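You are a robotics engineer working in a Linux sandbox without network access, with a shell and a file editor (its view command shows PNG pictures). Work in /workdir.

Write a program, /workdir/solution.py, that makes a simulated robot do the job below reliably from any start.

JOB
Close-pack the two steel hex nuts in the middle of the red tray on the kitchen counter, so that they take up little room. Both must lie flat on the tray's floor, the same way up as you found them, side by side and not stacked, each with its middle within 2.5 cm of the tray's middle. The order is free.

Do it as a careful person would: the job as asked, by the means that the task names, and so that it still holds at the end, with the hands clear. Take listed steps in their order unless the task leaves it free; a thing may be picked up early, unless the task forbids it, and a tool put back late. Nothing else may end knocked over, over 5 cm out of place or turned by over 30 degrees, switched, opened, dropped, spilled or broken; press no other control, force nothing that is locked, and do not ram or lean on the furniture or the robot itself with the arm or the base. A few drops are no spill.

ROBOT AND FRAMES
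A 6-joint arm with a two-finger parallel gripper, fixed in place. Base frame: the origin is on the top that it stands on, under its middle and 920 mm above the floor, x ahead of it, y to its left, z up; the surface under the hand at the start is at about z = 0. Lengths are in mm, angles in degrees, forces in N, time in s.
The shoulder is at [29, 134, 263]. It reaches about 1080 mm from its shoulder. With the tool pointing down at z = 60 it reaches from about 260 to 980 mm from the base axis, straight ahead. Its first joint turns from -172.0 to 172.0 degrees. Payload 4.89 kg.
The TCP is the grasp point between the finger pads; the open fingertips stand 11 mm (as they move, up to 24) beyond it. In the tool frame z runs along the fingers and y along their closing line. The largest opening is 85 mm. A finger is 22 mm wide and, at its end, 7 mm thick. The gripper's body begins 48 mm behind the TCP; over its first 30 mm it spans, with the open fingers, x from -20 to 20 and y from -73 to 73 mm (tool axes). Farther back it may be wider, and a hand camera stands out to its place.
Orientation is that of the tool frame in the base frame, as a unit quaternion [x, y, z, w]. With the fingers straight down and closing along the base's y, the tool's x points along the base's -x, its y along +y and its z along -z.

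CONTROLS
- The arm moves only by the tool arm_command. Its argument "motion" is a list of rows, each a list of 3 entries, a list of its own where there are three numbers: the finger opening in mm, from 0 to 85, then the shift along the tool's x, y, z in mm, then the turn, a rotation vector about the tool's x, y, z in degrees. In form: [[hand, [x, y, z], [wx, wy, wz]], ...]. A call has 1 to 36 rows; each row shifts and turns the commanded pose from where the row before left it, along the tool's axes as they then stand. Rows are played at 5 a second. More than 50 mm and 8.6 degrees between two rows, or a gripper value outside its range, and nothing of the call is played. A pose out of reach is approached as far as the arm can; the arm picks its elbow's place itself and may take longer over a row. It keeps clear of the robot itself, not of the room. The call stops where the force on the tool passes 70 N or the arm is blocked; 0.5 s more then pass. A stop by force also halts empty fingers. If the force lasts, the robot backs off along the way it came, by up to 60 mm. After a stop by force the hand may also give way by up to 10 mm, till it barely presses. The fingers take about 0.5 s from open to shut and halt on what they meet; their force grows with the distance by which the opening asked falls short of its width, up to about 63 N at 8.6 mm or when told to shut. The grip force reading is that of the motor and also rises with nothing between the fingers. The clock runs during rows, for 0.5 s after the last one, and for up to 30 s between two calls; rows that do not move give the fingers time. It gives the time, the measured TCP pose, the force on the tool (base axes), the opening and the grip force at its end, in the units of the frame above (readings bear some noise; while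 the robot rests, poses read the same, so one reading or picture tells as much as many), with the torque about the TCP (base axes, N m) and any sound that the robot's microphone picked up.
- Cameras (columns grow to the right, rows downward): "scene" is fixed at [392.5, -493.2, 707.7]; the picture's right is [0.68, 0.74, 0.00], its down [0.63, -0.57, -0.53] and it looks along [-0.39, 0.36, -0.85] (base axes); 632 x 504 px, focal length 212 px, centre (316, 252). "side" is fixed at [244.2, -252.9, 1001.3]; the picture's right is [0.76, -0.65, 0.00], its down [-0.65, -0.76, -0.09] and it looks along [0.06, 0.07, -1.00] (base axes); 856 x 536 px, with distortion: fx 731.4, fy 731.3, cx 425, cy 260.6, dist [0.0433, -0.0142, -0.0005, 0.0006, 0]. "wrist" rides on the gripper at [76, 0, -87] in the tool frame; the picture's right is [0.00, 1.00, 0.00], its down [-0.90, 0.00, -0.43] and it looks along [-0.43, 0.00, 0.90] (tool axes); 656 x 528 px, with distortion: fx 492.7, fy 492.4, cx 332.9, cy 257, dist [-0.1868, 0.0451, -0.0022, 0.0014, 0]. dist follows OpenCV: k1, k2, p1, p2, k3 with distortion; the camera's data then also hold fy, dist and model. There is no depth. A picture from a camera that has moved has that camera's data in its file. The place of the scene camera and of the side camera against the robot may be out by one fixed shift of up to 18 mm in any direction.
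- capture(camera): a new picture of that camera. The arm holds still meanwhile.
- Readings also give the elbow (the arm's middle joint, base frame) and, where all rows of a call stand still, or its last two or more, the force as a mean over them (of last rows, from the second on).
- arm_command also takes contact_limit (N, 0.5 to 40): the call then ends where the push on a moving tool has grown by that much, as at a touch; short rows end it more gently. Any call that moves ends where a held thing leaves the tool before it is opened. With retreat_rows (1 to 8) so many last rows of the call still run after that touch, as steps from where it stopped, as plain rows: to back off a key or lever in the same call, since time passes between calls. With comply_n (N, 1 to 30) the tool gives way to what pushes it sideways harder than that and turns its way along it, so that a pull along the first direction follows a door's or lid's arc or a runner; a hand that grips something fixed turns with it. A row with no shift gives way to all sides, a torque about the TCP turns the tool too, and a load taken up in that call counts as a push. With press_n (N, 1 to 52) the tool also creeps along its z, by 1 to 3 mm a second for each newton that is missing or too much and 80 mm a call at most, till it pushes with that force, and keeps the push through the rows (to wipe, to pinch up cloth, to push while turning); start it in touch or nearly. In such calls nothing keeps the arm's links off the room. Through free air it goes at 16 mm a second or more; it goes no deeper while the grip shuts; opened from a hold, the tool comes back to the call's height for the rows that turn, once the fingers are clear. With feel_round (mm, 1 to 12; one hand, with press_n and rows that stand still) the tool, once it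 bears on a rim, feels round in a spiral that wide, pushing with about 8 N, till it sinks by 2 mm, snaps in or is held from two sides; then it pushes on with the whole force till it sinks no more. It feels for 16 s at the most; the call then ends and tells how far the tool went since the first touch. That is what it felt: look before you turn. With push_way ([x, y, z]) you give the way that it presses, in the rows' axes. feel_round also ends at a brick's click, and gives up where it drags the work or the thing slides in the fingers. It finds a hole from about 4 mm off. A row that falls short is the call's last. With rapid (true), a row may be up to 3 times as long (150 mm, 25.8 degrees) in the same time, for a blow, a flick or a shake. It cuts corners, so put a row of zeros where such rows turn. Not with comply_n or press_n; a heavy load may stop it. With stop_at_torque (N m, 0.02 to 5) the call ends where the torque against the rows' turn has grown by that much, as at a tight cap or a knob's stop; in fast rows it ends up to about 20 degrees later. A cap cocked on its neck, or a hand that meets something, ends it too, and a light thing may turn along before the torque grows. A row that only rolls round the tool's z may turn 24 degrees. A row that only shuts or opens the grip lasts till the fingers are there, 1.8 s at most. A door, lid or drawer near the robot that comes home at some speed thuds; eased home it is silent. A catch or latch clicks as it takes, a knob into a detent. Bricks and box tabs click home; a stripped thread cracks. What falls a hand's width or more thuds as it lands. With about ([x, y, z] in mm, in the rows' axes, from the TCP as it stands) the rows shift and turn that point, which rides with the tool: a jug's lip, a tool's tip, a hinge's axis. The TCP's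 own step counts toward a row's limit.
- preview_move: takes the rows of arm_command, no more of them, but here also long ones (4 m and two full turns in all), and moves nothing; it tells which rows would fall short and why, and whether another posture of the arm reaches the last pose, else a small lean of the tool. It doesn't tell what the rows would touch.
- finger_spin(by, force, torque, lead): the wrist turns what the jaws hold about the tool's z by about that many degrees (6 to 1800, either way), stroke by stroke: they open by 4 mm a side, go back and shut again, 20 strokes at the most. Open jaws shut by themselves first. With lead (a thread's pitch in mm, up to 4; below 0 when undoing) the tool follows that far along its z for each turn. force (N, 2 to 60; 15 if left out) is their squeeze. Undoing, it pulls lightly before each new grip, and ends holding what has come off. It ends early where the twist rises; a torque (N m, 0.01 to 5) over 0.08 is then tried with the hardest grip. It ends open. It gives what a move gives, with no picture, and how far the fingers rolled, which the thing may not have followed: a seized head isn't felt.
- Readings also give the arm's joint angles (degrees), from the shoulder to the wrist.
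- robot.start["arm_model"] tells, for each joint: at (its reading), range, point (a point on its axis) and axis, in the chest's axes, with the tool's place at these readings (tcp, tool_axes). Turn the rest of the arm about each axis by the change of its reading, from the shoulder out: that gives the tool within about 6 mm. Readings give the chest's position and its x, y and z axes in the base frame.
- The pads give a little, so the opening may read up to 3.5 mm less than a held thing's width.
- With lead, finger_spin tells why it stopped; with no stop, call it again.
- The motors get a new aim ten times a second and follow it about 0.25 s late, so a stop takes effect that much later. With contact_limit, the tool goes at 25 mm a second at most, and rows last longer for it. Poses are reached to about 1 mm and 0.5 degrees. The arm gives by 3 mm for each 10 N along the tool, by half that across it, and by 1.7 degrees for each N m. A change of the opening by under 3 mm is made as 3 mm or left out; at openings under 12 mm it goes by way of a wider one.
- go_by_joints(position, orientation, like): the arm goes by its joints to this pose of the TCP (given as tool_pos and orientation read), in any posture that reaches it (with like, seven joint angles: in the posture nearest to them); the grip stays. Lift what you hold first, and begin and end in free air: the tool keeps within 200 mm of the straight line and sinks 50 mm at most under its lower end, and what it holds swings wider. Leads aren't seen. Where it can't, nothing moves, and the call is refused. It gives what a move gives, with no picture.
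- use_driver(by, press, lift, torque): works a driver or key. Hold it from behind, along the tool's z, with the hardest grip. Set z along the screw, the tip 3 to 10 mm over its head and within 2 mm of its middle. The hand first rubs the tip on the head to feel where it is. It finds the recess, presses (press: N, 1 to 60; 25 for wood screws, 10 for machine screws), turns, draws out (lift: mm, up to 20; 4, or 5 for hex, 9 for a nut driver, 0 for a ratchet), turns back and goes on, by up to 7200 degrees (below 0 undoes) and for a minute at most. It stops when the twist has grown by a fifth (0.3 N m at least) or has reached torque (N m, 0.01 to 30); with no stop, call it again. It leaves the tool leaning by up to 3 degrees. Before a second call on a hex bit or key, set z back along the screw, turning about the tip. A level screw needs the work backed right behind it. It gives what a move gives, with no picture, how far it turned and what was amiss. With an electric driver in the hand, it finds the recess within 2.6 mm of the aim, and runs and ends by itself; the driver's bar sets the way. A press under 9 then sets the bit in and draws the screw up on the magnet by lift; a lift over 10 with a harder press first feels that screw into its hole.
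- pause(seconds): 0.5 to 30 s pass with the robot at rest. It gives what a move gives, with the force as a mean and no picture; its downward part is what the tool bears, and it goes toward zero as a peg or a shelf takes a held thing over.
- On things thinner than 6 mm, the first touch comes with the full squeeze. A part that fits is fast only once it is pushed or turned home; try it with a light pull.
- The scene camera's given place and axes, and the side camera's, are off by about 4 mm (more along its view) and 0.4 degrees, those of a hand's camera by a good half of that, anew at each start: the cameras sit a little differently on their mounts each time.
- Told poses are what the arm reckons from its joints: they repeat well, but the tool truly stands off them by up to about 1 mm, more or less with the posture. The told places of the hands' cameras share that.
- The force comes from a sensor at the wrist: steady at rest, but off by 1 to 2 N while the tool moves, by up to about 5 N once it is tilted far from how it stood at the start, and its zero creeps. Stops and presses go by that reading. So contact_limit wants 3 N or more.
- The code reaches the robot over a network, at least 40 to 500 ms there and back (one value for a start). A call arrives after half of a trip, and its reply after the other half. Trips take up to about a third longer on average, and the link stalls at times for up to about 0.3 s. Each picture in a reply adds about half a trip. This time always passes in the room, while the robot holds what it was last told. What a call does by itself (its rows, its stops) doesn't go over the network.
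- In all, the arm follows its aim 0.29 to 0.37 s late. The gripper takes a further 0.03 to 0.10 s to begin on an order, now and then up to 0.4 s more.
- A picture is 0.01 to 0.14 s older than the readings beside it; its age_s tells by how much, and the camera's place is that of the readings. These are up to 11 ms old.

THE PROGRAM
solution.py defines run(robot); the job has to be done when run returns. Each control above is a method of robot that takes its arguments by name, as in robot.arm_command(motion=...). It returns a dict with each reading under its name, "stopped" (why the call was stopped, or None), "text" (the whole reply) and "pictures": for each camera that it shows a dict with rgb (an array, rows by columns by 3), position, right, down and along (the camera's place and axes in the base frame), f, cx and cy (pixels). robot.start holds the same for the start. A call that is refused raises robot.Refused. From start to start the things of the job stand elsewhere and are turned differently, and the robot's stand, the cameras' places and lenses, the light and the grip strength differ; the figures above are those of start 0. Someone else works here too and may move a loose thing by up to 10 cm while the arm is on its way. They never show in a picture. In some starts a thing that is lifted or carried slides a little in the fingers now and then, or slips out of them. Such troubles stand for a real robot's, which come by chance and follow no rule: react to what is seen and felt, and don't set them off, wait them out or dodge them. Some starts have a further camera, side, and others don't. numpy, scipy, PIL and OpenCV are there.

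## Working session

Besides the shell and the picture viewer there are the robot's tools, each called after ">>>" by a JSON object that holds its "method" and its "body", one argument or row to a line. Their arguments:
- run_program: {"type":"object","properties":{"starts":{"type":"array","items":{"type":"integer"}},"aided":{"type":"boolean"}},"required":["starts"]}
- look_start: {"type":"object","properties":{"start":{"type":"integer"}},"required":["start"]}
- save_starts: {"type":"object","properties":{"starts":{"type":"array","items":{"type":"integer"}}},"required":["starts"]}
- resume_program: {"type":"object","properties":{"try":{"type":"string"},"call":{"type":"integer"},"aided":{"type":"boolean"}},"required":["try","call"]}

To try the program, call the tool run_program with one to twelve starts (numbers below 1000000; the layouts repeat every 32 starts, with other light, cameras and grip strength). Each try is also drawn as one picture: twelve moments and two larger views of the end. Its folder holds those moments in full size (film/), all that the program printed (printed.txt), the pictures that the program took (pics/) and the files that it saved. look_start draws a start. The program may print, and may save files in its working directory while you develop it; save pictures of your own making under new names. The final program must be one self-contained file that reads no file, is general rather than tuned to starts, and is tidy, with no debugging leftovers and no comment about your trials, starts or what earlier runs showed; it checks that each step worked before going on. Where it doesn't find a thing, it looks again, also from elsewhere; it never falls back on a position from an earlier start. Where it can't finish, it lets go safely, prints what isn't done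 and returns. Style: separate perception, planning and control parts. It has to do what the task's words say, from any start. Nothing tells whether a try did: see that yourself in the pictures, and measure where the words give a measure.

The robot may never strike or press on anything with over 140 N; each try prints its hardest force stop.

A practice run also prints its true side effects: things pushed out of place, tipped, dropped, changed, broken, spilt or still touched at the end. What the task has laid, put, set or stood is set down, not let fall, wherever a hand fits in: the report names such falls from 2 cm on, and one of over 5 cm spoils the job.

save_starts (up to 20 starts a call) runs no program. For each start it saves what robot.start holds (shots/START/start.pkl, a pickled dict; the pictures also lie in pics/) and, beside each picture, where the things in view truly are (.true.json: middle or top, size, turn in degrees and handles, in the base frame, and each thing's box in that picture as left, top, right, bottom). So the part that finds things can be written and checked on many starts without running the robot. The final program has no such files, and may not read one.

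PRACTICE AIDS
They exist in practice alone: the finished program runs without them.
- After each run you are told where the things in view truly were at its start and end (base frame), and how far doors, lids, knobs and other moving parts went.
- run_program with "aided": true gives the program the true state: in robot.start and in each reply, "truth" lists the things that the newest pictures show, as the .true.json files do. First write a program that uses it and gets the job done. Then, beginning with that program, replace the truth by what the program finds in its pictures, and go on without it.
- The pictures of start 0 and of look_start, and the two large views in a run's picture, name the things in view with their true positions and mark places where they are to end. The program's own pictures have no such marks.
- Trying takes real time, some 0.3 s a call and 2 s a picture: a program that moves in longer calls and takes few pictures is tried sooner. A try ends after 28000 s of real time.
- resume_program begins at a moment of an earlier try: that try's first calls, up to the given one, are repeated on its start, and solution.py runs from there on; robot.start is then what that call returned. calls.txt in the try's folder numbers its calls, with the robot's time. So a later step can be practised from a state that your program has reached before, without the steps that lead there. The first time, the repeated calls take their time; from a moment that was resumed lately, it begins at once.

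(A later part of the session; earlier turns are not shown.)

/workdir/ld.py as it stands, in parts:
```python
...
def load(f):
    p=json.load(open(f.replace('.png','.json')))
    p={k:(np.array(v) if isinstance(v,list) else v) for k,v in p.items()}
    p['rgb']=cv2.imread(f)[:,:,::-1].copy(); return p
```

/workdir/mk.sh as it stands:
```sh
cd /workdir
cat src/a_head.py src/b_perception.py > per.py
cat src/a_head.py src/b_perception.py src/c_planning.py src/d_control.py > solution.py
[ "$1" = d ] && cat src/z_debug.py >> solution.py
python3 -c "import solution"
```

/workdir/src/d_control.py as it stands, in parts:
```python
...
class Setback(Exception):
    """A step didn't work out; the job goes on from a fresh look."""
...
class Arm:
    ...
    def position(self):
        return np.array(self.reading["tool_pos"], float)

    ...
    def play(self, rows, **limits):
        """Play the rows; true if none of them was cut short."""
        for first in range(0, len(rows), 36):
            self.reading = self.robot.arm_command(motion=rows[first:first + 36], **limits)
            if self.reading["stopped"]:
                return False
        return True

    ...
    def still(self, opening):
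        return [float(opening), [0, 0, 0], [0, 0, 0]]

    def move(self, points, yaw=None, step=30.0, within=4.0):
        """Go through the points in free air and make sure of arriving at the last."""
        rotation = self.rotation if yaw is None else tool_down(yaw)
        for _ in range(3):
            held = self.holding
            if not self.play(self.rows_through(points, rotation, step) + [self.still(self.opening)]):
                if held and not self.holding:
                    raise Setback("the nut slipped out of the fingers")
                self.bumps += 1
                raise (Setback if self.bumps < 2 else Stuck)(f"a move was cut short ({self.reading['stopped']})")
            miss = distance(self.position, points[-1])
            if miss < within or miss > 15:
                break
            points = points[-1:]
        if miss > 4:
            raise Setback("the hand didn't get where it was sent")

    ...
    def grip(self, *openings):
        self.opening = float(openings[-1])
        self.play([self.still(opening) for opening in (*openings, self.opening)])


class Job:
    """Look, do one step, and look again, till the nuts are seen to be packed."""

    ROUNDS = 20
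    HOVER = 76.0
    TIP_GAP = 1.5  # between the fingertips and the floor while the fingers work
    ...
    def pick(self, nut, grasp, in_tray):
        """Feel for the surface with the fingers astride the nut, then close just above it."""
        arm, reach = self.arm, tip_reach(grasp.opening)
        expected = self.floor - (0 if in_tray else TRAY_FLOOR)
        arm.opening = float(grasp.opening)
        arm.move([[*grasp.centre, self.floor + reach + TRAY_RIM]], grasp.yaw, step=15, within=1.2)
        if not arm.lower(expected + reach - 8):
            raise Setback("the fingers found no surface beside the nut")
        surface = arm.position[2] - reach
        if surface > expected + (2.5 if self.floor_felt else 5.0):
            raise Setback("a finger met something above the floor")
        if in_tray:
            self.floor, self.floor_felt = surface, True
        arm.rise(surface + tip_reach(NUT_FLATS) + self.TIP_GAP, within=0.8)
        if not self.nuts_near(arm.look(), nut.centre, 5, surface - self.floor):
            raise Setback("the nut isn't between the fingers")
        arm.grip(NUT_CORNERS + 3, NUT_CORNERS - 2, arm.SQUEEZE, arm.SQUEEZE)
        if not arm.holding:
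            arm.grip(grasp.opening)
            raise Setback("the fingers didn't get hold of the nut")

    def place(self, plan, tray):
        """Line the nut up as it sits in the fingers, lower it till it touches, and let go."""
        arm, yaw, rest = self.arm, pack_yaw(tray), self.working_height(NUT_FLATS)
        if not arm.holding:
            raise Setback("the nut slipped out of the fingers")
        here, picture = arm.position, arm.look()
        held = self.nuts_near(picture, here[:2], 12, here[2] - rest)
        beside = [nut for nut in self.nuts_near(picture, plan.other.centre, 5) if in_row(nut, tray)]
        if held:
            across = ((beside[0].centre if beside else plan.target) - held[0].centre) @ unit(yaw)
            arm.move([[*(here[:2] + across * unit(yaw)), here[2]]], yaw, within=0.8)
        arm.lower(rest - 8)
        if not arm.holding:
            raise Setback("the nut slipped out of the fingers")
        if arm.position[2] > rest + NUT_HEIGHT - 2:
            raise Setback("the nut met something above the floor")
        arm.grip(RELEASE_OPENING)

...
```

```bash
cd /workdir && python3 - <<'E'
def sub(f, a, b):
    s = open(f).read()
    assert s.count(a) == 1, (f, a, s.count(a))
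    open(f, 'w').write(s.replace(a, b))
C = 'src/d_control.py'
sub(C, """                if held and not self.holding:
                    raise Setback("the nut slipped out of the fingers")
                self.bumps += 1
""", """                if held:
                    self.check_hold()
                self.bumps += 1
""")
sub(C, """        self.play([self.still(opening) for opening in (*openings, self.opening)])
""", '''        self.play([self.still(opening) for opening in (*openings, self.opening)])

    def check_hold(self):
        """Give the fingers time to close further, as they do if the nut is gone."""
        self.grip(self.SQUEEZE)
        if not self.holding:
            raise Setback("the nut slipped out of the fingers")
''')
sub(C, """        if not arm.holding:
            raise Setback("the nut slipped out of the fingers")
        here, picture""", """        arm.check_hold()
        here, picture""")
sub(C, """        if not arm.holding:
            raise Setback("the nut slipped out of the fingers")
        if arm.position[2]""", """        arm.check_hold()
        if arm.position[2]""")
E
cat > src/z_fault.py <<'E'


# FAULTS (practice only)
import os, re
_real_run = run
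class Faulty:
    def __init__(self, robot, kind):
        self.r, self.kind, self.Refused = robot, kind, robot.Refused
        self.start = dict(robot.start); self.left = 2; self.width = 85
        pics = dict(self.start["pictures"])
        if kind in ("noside", "blind"): pics.pop("side", None)
        if kind == "blind": pics["scene"] = self.grey(pics["scene"])
        self.start["pictures"] = pics
    def grey(self, p):
        return dict(p, rgb=np.repeat(p["rgb"].mean(axis=2, keepdims=True), 3, axis=2).astype(np.uint8))
    def capture(self, camera):
        r = self.r.capture(camera=camera)
        if self.kind == "blind" and camera == "scene": r["pictures"]["scene"] = self.grey(r["pictures"]["scene"])
        return r
    def arm_command(self, motion, **k):
        carrying = motion[0][0] == 14 and 17 < self.width < 23
        level = abs(motion[0][1][2]) < 1 and np.hypot(*motion[0][1][:2]) > 5
        lifting = motion[0][1][2] < -3
        if carrying and self.left and ((self.kind == "slipcarry" and level) or (self.kind == "sliplift" and lifting)):
            self.left -= 1
            n = max(1, (len(motion) - 1) * (3 - self.left) // 3)
            self.r.arm_command(motion=motion[:n])
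            self.r.arm_command(motion=[[24, [0, 0, 0], [0, 0, 0]]] * 2)
            r = self.r.arm_command(motion=[[19.5, [0, 0, 0], [0, 0, 0]]])
            r["stopped"] = "stopped: emulated loss"; print("  (emulated slip-out)", r["tool_pos"], r["gripper_width"])
        else:
            r = self.r.arm_command(motion=motion, **k)
        self.width = r["gripper_width"]
        return r
def run(robot):
    kinds = ["noside", "blind", "slipcarry", "sliplift"]
    kind = kinds[int(re.findall(r"\d+", os.getcwd())[-1]) % 4]
    print("FAULT", kind)
    _real_run(Faulty(robot, kind))
E
sh mk.sh d; cat src/z_fault.py >> solution.py; python3 -c "import solution"; for d in runs/*/; do [ -f $d/pics/000_scene.png ] && { [ -f $d/pics/000_side.png ] && echo side || echo noside; }; done | sort | uniq -c
```

```text
     86 side
```

>>> {"method": "run_program", "body": {
  "starts": [12,13,14,15,17,18]
}}

```text
start 12: the program ran to its end; ended at 110 s after 60 calls; force stops 0; side effects: none; picture: runs/027_start12/film.png
truly, at the start (base frame, mm): axle nut middle [390.0, -260.0, 8.0], turned 15.0 degrees; glass tray top [430.0, -340.0, 4.0], turned 90.0 degrees; axle nut middle [390.0, -420.0, 8.0], turned 45.0 degrees; plastic bowl middle [755.0, -100.0, 159.0], turned 0.0 degrees; plate middle [785.0, -111.0, 359.0], turned 0.0 degrees; plate middle [785.0, -142.0, 359.0], turned 0.0 degrees; plate middle [785.0, -80.0, 359.0], turned 0.0 degrees; plate middle [785.0, -173.0, 359.0], turned 0.0 degrees; plate middle [785.0, -49.0, 359.0], turned 0.0 degrees; plate middle [785.0, -18.0, 359.0], turned 0.0 degrees; plastic bowl middle [755.0, 70.0, 164.0], turned 0.0 degrees; serving spoon middle [757.0, -358.0, 163.0], turned -113.0 degrees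; juice jug middle [638.0, -390.0, 95.0], turned 60.0 degrees; glass tray middle [430.0, -340.0, 9.0], turned 90.0 degrees; serving spoon middle [844.0, -358.0, 179.0], turned 112.0 degrees; wooden paddle middle [801.0, -416.0, 141.0], turned 0.0 degrees
truly, at the end (base frame, mm): axle nut middle [430.0, -348.0, 8.0], turned 30.0 degrees; glass tray top [430.0, -340.0, 4.0], turned 90.0 degrees; axle nut middle [430.0, -329.0, 8.0], turned 30.0 degrees; glass tray middle [430.0, -340.0, 9.0], turned 90.0 degrees; juice jug middle [638.0, -390.0, 95.0], turned 60.0 degrees; serving spoon middle [757.0, -358.0, 163.0], turned -113.0 degrees; cleaning cloth middle [452.0, -627.0, 1.0], its own corners [[364.0, -723.0, 3.0], [559.0, -695.0, 1.0], [538.0, -538.0, 1.0], [344.0, -565.0, 1.0]], 100% lying open; clear tub middle [650.0, -570.0, 63.0], turned 20.0 degrees; plate middle [785.0, -173.0, 359.0], turned 0.0 degrees
FAULT noside
Done: the nuts lie flat to flat, 8 and 11 mm from the tray's middle.

start 13: the program ran to its end; ended at 111 s after 71 calls; force stops 0; side effects: none; picture: runs/027_start13/film.png
truly, at the start (base frame, mm): axle nut middle [440.0, -260.0, 8.0], turned 15.0 degrees; glass tray top [480.0, -340.0, 4.0], turned 90.0 degrees; axle nut middle [440.0, -420.0, 8.0], turned 45.0 degrees
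truly, at the end (base frame, mm): axle nut middle [480.0, -349.0, 8.0], turned 30.0 degrees; glass tray top [480.0, -340.0, 4.0], turned 90.0 degrees; axle nut middle [480.0, -329.0, 8.0], turned 30.0 degrees; glass tray middle [480.0, -340.0, 9.0], turned 90.0 degrees; juice jug middle [688.0, -390.0, 95.0], turned 60.0 degrees; serving spoon middle [807.0, -358.0, 163.0], turned -113.0 degrees; cleaning cloth middle [502.0, -627.0, 1.0], its own corners [[414.0, -723.0, 3.0], [609.0, -695.0, 1.0], [588.0, -538.0, 1.0], [394.0, -565.0, 1.0]], 100% lying open; clear tub middle [700.0, -570.0, 63.0], turned 20.0 degrees; plate middle [835.0, -173.0, 359.0], turned 0.0 degrees
FAULT blind
Looking again: the nut isn't between the fingers.
Done: the nuts lie flat to flat, 9 and 10 mm from the tray's middle.

start 14: the program ran to its end; ended at 123 s after 71 calls; force stops 0; side effects: none; picture: runs/027_start14/film.png
truly, at the start (base frame, mm): axle nut middle [390.0, -260.0, 8.0], turned 15.0 degrees; glass tray top [430.0, -340.0, 4.0], turned 90.0 degrees; axle nut middle [390.0, -420.0, 8.0], turned 45.0 degrees; cleaning cloth middle [452.0, -627.0, 1.0], its own corners [[364.0, -723.0, 3.0], [559.0, -695.0, 1.0], [538.0, -538.0, 1.0], [344.0, -565.0, 1.0]], 100% lying open; glass tray middle [430.0, -340.0, 9.0], turned 90.0 degrees; clear tub middle [650.0, -570.0, 63.0], turned 20.0 degrees
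truly, at the end (base frame, mm): axle nut middle [427.0, -350.0, 8.0], turned 31.0 degrees; glass tray top [430.0, -340.0, 4.0], turned 90.0 degrees; axle nut middle [428.0, -331.0, 8.0], turned 31.0 degrees; glass tray middle [430.0, -340.0, 9.0], turned 90.0 degrees; juice jug middle [638.0, -390.0, 95.0], turned 60.0 degrees; cleaning cloth middle [452.0, -627.0, 1.0], its own corners [[364.0, -723.0, 3.0], [559.0, -695.0, 1.0], [538.0, -538.0, 1.0], [344.0, -565.0, 1.0]], 100% lying open; clear tub middle [650.0, -570.0, 63.0], turned 20.0 degrees
FAULT slipcarry
  (emulated slip-out) [412.9, -295.0, 42.4] 19.2
Looking again: the nut slipped out of the fingers.
  (emulated slip-out) [428.7, -317.5, 42.9] 19.2
Looking again: the nut slipped out of the fingers.
Done: the nuts lie flat to flat, 11 and 9 mm from the tray's middle.

start 15: the program ran to its end; ended at 122 s after 87 calls; force stops 0; side effects: none; picture: runs/027_start15/film.png
truly, at the start (base frame, mm): axle nut middle [440.0, -260.0, 8.0], turned 15.0 degrees; glass tray top [480.0, -340.0, 4.0], turned 90.0 degrees; axle nut middle [440.0, -420.0, 8.0], turned 45.0 degrees; glass tray middle [480.0, -340.0, 9.0], turned 90.0 degrees; juice jug middle [688.0, -390.0, 95.0], turned 60.0 degrees; serving spoon middle [807.0, -358.0, 163.0], turned -113.0 degrees; clear tub middle [700.0, -570.0, 63.0], turned 20.0 degrees; cleaning cloth middle [502.0, -627.0, 1.0], its own corners [[414.0, -723.0, 3.0], [609.0, -695.0, 1.0], [588.0, -538.0, 1.0], [394.0, -565.0, 1.0]], 100% lying open; wooden paddle middle [851.0, -416.0, 141.0], turned 0.0 degrees; utensil crock middle [850.0, -380.0, 80.0], turned 0.0 degrees; plate middle [835.0, -173.0, 359.0], turned 0.0 degrees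; serving spoon middle [894.0, -358.0, 179.0], turned 112.0 degrees; teaspoon middle [853.0, -499.0, 94.0], turned -120.0 degrees
truly, at the end (base frame, mm): axle nut middle [478.0, -351.0, 8.0], turned 30.0 degrees; glass tray top [480.0, -340.0, 4.0], turned 90.0 degrees; axle nut middle [478.0, -332.0, 8.0], turned 30.0 degrees; glass tray middle [480.0, -340.0, 9.0], turned 90.0 degrees; juice jug middle [688.0, -390.0, 95.0], turned 60.0 degrees; serving spoon middle [807.0, -358.0, 163.0], turned -113.0 degrees; cleaning cloth middle [502.0, -627.0, 1.0], its own corners [[414.0, -723.0, 3.0], [609.0, -695.0, 1.0], [588.0, -538.0, 1.0], [394.0, -565.0, 1.0]], 100% lying open; clear tub middle [700.0, -570.0, 63.0], turned 20.0 degrees
FAULT sliplift
  (emulated slip-out) [439.7, -421.4, 36.6] 19.1
Looking again: the nut slipped out of the fingers.
  (emulated slip-out) [438.9, -261.3, 42.7] 19.1
Looking again: the nut slipped out of the fingers.
Done: the nuts lie flat to flat, 11 and 8 mm from the tray's middle.

start 17: the program ran to its end; ended at 116 s after 71 calls; force stops 0; side effects: none; picture: runs/027_start17/film.png
truly, at the start (base frame, mm): axle nut middle [440.0, -260.0, 8.0], turned 15.0 degrees; glass tray top [480.0, -340.0, 4.0], turned 90.0 degrees; axle nut middle [440.0, -420.0, 8.0], turned 45.0 degrees; cleaning cloth middle [502.0, -627.0, 1.0], its own corners [[414.0, -723.0, 3.0], [609.0, -695.0, 1.0], [588.0, -538.0, 1.0], [394.0, -565.0, 1.0]], 100% lying open
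truly, at the end (base frame, mm): axle nut middle [479.0, -350.0, 8.0], turned 30.0 degrees; glass tray top [480.0, -340.0, 4.0], turned 90.0 degrees; axle nut middle [480.0, -331.0, 8.0], turned 30.0 degrees; glass tray middle [480.0, -340.0, 9.0], turned 90.0 degrees; juice jug middle [688.0, -390.0, 95.0], turned 60.0 degrees; serving spoon middle [807.0, -358.0, 163.0], turned -113.0 degrees; cleaning cloth middle [502.0, -627.0, 1.0], its own corners [[414.0, -723.0, 3.0], [609.0, -695.0, 1.0], [588.0, -538.0, 1.0], [394.0, -565.0, 1.0]], 100% lying open; clear tub middle [700.0, -570.0, 63.0], turned 20.0 degrees
FAULT blind
Looking again: the nut isn't between the fingers.
Done: the nuts lie flat to flat, 11 and 8 mm from the tray's middle.

start 18: the program ran to its end; ended at 180 s after 98 calls; force stops 0; side effects: none; picture: runs/027_start18/film.png
truly, at the start (base frame, mm): axle nut middle [440.0, -260.0, 8.0], turned 15.0 degrees; glass tray top [480.0, -340.0, 4.0], turned 90.0 degrees; axle nut middle [440.0, -420.0, 8.0], turned 45.0 degrees; glass tray middle [480.0, -340.0, 9.0], turned 90.0 degrees; cleaning cloth middle [502.0, -627.0, 1.0], its own corners [[414.0, -723.0, 3.0], [609.0, -695.0, 1.0], [588.0, -538.0, 1.0], [394.0, -565.0, 1.0]], 100% lying open
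truly, at the end (base frame, mm): axle nut middle [480.0, -351.0, 8.0], turned 30.0 degrees; glass tray top [480.0, -340.0, 4.0], turned 90.0 degrees; axle nut middle [479.0, -332.0, 8.0], turned 30.0 degrees; glass tray middle [480.0, -340.0, 9.0], turned 90.0 degrees; juice jug middle [688.0, -390.0, 95.0], turned 60.0 degrees; serving spoon middle [807.0, -358.0, 163.0], turned -113.0 degrees; cleaning cloth middle [502.0, -627.0, 1.0], its own corners [[414.0, -723.0, 3.0], [609.0, -695.0, 1.0], [588.0, -538.0, 1.0], [394.0, -565.0, 1.0]], 100% lying open; clear tub middle [700.0, -570.0, 63.0], turned 20.0 degrees; plate middle [835.0, -173.0, 359.0], turned 0.0 degrees
FAULT slipcarry
  (emulated slip-out) [464.4, -296.1, 41.8] 19.2
Looking again: the nut slipped out of the fingers.
Looking again: the nut isn't between the fingers.
  (emulated slip-out) [480.1, -363.8, 43.4] 19.2
Looking again: the nut slipped out of the fingers.
Done: the nuts lie flat to flat, 11 and 8 mm from the tray's middle.
```

```bash
cd /workdir && sh mk.sh && cp solution.py sol_v3.py && ls; ls -d runs/*start0 runs/*start32 runs/*start64; for d in runs/*start0 runs/*start32 runs/*start64; do echo "== $d"; tail -n 3 $d/printed.txt | cut -c1-200; done; python3 - <<'E'
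import pickle,glob
s=pickle.load(open(glob.glob('shots/0/start.pkl')[0],'rb'))
print(s['arm_model'])
E
```

```text
g2.py
geo.py
ld.py
m.png
m1.png
m2.png
m3.png
mk.sh
mont.py
per.py
pics
probe2.py
probe3.py
probe_head.py
runs
shots
sol_v1.py
sol_v2.py
sol_v3.py
solution.py
src
src_v2
stage.sh
start0
summ.py
t1.py
t2.py
t3.py
t4.py
runs/004_start0
runs/005_start0
runs/007_start0
runs/008_start0
runs/008_start32
runs/009_start0
runs/009_start32
runs/009_start64
runs/010_start32
runs/013_start0
runs/014_start0
runs/015_start0
runs/016_start0
runs/017_start0
runs/018_start0
== runs/004_start0
LOOK packed [([390.0, -310.0, 8.0], 15.0, 0), ([390.0, -470.0, 8.0], 45.0, 0)] [([430.0, -390.0, 4.0], 90.0)]
MOVE 231.3 [197.6, 36.1, 278.4] [-1.8, -1.2, -0.6] w 85.2 0.0 j [3.0, -45.0, 0.1, 142.4, 85.1, 115.8, -68.8] [-239.9, -9.1, 564.0] stopped in row 2: the arm was blocked (upper arm on something outside
LOOK over [([390.0, -310.0, 8.0], 15.0, 0), ([390.0, -470.0, 8.0], 45.0, 0)] [([430.0, -390.0, 4.0], 90.0)]
== runs/005_start0
12.7 [4.5, -41.7, 0.0, 129.5, 56.5, 113.0, -1.5] [135.1, 45.5, 352.9] None
14.1 [4.0, -41.4, 0.0, 129.5, 56.1, 113.0, -0.8] [134.4, 44.7, 353.0] None
15.4 [3.9, -41.5, 0.0, 129.5, 56.2, 113.0, -1.1] [135.0, 44.2, 353.3] stopped in row 3: the arm was blocked (upper arm on something outside); the commanded pose is now the measured one
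== runs/007_start0
97.1 [13.1, -43.8, 0.0, 131.9, 56.2, 113.1, -1.0] [114.4, 52.7, 340.8] None
105.2 [13.1, -43.8, 0.0, 131.9, 56.2, 113.1, -1.0] [114.4, 52.7, 340.8] None
107.9 [13.1, -43.8, 0.0, 131.9, 56.2, 113.1, -1.0] [114.4, 52.7, 340.8] None
== runs/008_start0
23.0 [4.9, -53.9, 0.0, 122.0, 35.9, 113.2, -0.8] [43.2, 37.6, 418.0] None
24.5 [4.9, -53.5, 0.0, 122.0, 35.9, 112.7, 0.0] [43.8, 39.2, 418.0] None
27.7 [4.6, -53.9, 0.0, 122.0, 36.0, 113.1, -1.1] [43.8, 38.0, 417.5] stopped in row 3: the arm was blocked (upper arm on something outside); the commanded pose is now the measured one
== runs/009_start0
2.2 [10.7, -41.1, 0.0, 129.4, 56.2, 101.5, -0.5] [113.9, 97.4, 340.6] None
8.9 [5.9, -41.6, 0.0, 84.9, -0.4, 91.4, -2.9] [-61.0, 116.2, 622.2] None
13.5 [8.4, -23.0, 0.0, 50.2, -17.1, 89.9, -0.6] [-43.1, 119.6, 759.8] stopped in row 20: the arm was blocked (upper arm on something outside); the commanded pose is now the measured one
== runs/013_start0
the upper arm leant on something, up to 187 N
chest position: [-0.2, 0.1, 262.9]
chest axes: [[1.0, -0.0001, 0.0001], [0.0001, 1.0
== runs/014_start0
-24 False [8.2, -24.4]    something, up to 36 N
 back [13.8, -24.3]    something, up to 38 N
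-20 False [12.9, -19.3] stopped in row 12: the upper arm on  something, up to 77 N
== runs/015_start0
-60 False [5.7, -60.0]    something, up to 51 N
JOINTS [7, -63, 0, 68, 95, 115, 0.0] [7.0, -60.1, 0.0, 65.0, 94.8, 115.0, 0.1] [7.0, -60.1] the arm was blocked (u upper arm on something, up to 189 N
JOINTS [12, -41, 0, 45, 94, 110, 0] [7.0, -59.9, 0.0, 64.7, 94.8, 114.7, 0.1] [7.0, -59.9] the arm was blocked; t  something, up to 193 N
== runs/016_start0
Refused: it found no way there; nothing moved
== runs/017_start0
-3 False [20.7, -2.7]    something, up to 45 N
0 False [25.9, 0.1]    something, up to 25 N
JOINTS [ 34.   3.   0.   8. -60.  90.   0.] [25.6, -0.6, 0.0, 5.4, -61.4, 91.0, -1.1] [25.6, -0.6] the arm was blocked (u upper arm on  something, up to 86 N
== runs/018_start0
Not done: the nuts are not packed in the tray's middle; the arm can't turn towards the tray without pressing on something beside it.
== runs/008_start32
[ 391.2 -643.   708.4] [127.63835531  56.02310725 353.25400375] [127.7, 55.9, 353.0]
1.4 [13.1, -40.7, 0.0, 127.2, 53.9, 113.1, -0.9] [127.3, 55.9, 367.8] stopped in row 4: the arm was blocked (hand on something outside); the commanded pose is now the measured one
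2.9 [13.2, -40.5, 0.0, 127.0, 52.8, 113.1, -0.8] [123.8, 55.0, 369.9] stopped in row 4: the arm was blocked (hand on something outside); the commanded pose is now the measured one
== runs/009_start32
2.3 [10.4, -41.2, 0.0, 129.5, 56.2, 101.6, -1.0] [114.1, 96.9, 340.5] None
9.0 [7.7, -41.1, 0.0, 85.0, -0.1, 90.0, -1.1] [-61.1, 118.9, 622.3] None
14.3 [9.0, -20.6, 0.0, 45.8, -19.2, 89.5, -0.2] [-40.2, 121.2, 772.9] stopped in row 20: the arm was blocked (upper arm on something outside); the commanded pose is now the measured one
== runs/010_start32
29.1 [25.2, -10.4, 0.0, 22.7, -59.9, 90.8, -1.3] [-170.3, 36.0, 894.8] None
32.0 [26.9, 0.5, 0.0, 6.8, -60.7, 90.0, -0.7] [-119.5, 59.1, 893.3] None
34.5 [25.4, 0.1, 0.0, 6.9, -60.5, 89.8, -0.8] [-120.6, 62.1, 892.2] stopped in row 6: the arm was blocked (upper arm on something outside); the commanded pose is now the measured one
== runs/009_start64
2.3 [10.5, -41.1, 0.0, 129.4, 56.1, 101.6, -0.8] [113.9, 96.6, 340.9] None
9.1 [7.7, -41.2, 0.0, 84.9, -0.1, 90.3, -1.3] [-61.1, 117.6, 622.1] None
12.7 [7.3, -27.2, 0.0, 58.4, -13.5, 90.4, -1.4] [-46.3, 119.0, 734.0] stopped in row 15: the arm was blocked; the commanded pose is now the measured one
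{'at': [13.2, -41.28, 0.0, 129.39, 56.16, 113.05, -0.87], 'range': [[-170.0, 170.0], [-95.0, 112.0], [0.0, 0.0], [2.0, 164.0], [-66.0, 273.0], [-170.0, 170.0], [-175.0, 175.0]], 'point': [[60.0, 0.0, 0.0], [28.5, 134.4, 0.0], [28.5, 134.4, 0.0], [-214.6, -57.2, 319.4], [166.8, 32.2, 332.4], [137.8, 155.9, 332.4], [182.0, 126.0, 201.4]], 'axis': [[0.0, 0.0, 1.0], [-0.2283, 0.9736, 0.0], [0.0, 0.0, 0.0], [-0.2283, 0.9736, 0.0], [0.2283, -0.9736, 0.0], [-0.8261, -0.1937, 0.5292], [-0.3847, -0.4924, -0.7808]], 'slides': [False, False, False, False, False, False, False], 'tcp': [127.3, 56.1, 90.5], 'tool_axes': [[-0.8197, -0.2066, 0.5342], [-0.4243, 0.8455, -0.3241], [-0.3847, -0.4924, -0.7808]]}
```

View /workdir/start0/pics/000_side.png

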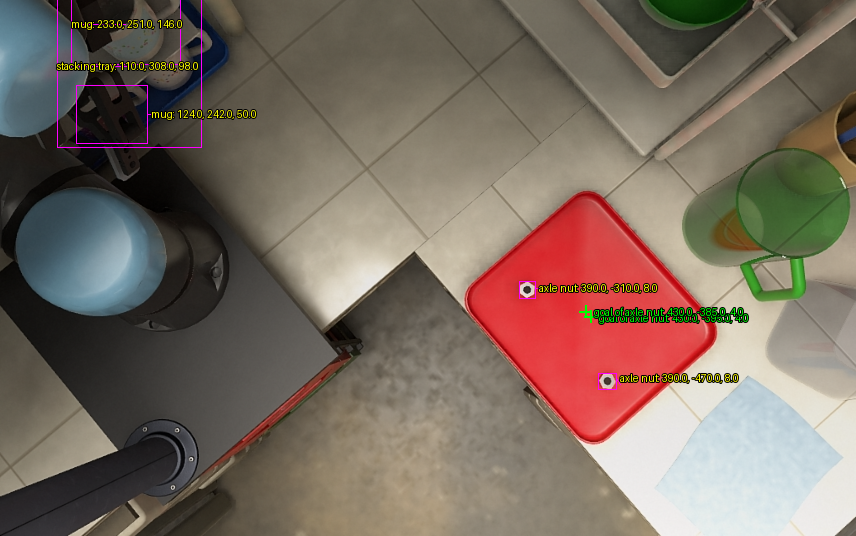

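```bash
cd /workdir && sh mk.sh && diff sol_v2.py solution.py; awk 'length>120' solution.py; python3 -m pyflakes solution.py 2>&1 | head; grep -n -i -E "debug|trace|open\(|truth|start [0-9]" solution.py
```

```text
8c8
< from dataclasses import dataclass
---
> from dataclasses import dataclass, replace
22c22,23
< TRAY_WALL = 14.0
---
> TRAY_WALL = 6.0
> TRAY_ROUNDING = 20.0
48a50,52
> NUT_SCORE = 0.13  # the least product of bore contrast and six-fold symmetry that counts as a nut
> 
> 
59c63,64
<         return np.min(self.sides / 2 - np.abs(local), axis=-1)
---
>         excess = np.abs(local) - (self.sides / 2 - TRAY_ROUNDING)
>         return TRAY_ROUNDING - np.linalg.norm(np.maximum(excess, 0), axis=-1) - np.minimum(excess.max(axis=-1), 0)
192c197
<     return Nut(centre, float(np.degrees(np.angle(sixfold)) / 6), score) if score > 0.13 else None
---
>     return Nut(centre, float(np.degrees(np.angle(sixfold)) / 6), score) if score > NUT_SCORE else None
212a218,226
> def find_pair(picture, tray, height):
>     """Up to two nuts; on the cluttered counter beside the tray one has to show more clearly than in it."""
>     def credit(nut):
>         return nut.score - (0 if tray.depth(nut.centre) > 0 else 0.07)
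> 
>     nuts = [nut for nut in find_nuts(picture, tray.centre, 250, height) if credit(nut) > NUT_SCORE]
>     return sorted(nuts, key=credit, reverse=True)[:2]
> 
> 
230c244
< FINGER_DEPTH = 16.0  # with the link behind the pad
---
> FINGER_DEPTH = 12.0  # up to the height of the tray's rim
249a264
>     grasp: Grasp
286c301
<     """A grip across two flats; narrower, askew or off centre only where room is short."""
---
>     """A grip across two flats; narrower, askew or off centre only where room is short. None if nothing fits."""
288c303
<     for turn, skew, aside, opening in product((0, -60, 60), (0, -12, 12, -22, 22), (0, -5, 5), (38, 32, 27)):
---
>     for turn, skew, aside, opening in product((0, -60, 60), range(-30, 31, 10), (0, -5, 5), (38, 32, 27)):
292c307
<         if room > -2 and abs(yaw) <= 90:
---
>         if room > 0 and abs(yaw) <= 95:
297a313,324
> def hemmed_in(nuts, tray):
>     """A nut in the tray that the fingers can't get round, or None."""
>     return next((nut for nut, other in (nuts, nuts[::-1])
>                  if tray.depth(nut.centre) > 0 and plan_grasp(nut, other, tray) is None), None)
> 
> 
> def plan_drag(nut, tray):
>     """Where to press on a hemmed-in nut, clear of the walls, and where to slide it from there."""
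>     inward = -np.sign(pack_place(nut, tray)) @ plane_axes(pack_yaw(tray))
>     return nut.centre + 3.5 * inward, nut.centre + 25 * inward
> 
> 
345c372
<                 options.append((rank + way + 10 * grasp.cost, Transfer(nut, other, target)))
---
>                 options.append((rank + way + 10 * grasp.cost, Transfer(nut, other, grasp, target)))
398c425
<         return self.opening == self.SQUEEZE and abs(self.width - NUT_FLATS) < 2.5
---
>         return self.opening == self.SQUEEZE and NUT_FLATS - 2.5 < self.width < NUT_CORNERS + 1
432,433c459,460
<                 if held and not self.holding:
<                     raise Setback("the nut slipped out of the fingers")
---
>                 if held:
>                     self.check_hold()
469a497,502
>     def check_hold(self):
>         """Give the fingers time to close further, as they do if the nut is gone."""
>         self.grip(self.SQUEEZE)
>         if not self.holding:
>             raise Setback("the nut slipped out of the fingers")
> 
499a533,534
>                 elif nut := hemmed_in(nuts, tray):
>                     self.drag_clear(nut, tray)
549,552c584,586
<                 nuts = [nut for nut in find_nuts(picture, tray.centre, 250, self.floor + NUT_HEIGHT)
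<                         if tray.depth(nut.centre) > 0 or nut.score > 0.3]
<                 if len(nuts) >= 2:
<                     return tray, nuts[:2]
---
>                 nuts = find_pair(picture, tray, self.floor + NUT_HEIGHT)
>                 if len(nuts) == 2:
>                     return tray, nuts
586,589c620,621
<         nut, _ = self.sight(plan.nut, plan_grasp(plan.nut, plan.other, tray).yaw, 6)
<         grasp = plan_grasp(nut, plan.other, tray)
<         if grasp is None:
<             raise Setback("there is no room beside the nut")
---
>         nut, _ = self.sight(plan.nut, plan.grasp.yaw, 6)
>         grasp = replace(plan.grasp, centre=plan.grasp.centre + nut.centre - plan.nut.centre)
618c650
<             raise Setback("the fingers didn't close on the nut's flats")
---
>             raise Setback("the fingers didn't get hold of the nut")
623,624c655
<         if not arm.holding:
<             raise Setback("the nut slipped out of the fingers")
---
>         arm.check_hold()
632,633c663
<         if not arm.holding:
<             raise Setback("the nut slipped out of the fingers")
---
>         arm.check_hold()
636a667,677
> 
>     def drag_clear(self, nut, tray):
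>         """Press lightly on the nut's top with shut fingers and slide it away from the walls."""
>         arm, yaw, top = self.arm, pack_yaw(tray), self.floor + NUT_HEIGHT + tip_reach(0)
>         start, end = plan_drag(self.sight(nut, yaw, 6)[0], tray)
>         arm.grip(0)
>         arm.move([[*start, top + TRAY_RIM]], yaw, step=15, within=1.2)
>         if not arm.lower(top - 5) or arm.position[2] > top + 3:
>             raise Setback("the fingers didn't come down on the nut's top")
>         slide = arm.rows_through([[*end, arm.position[2]]], arm.rotation, 3.0)
>         arm.play([arm.still(0)] * 5 + slide, press_n=arm.TOUCH + 1)
python3.13: No module named pyflakes
```

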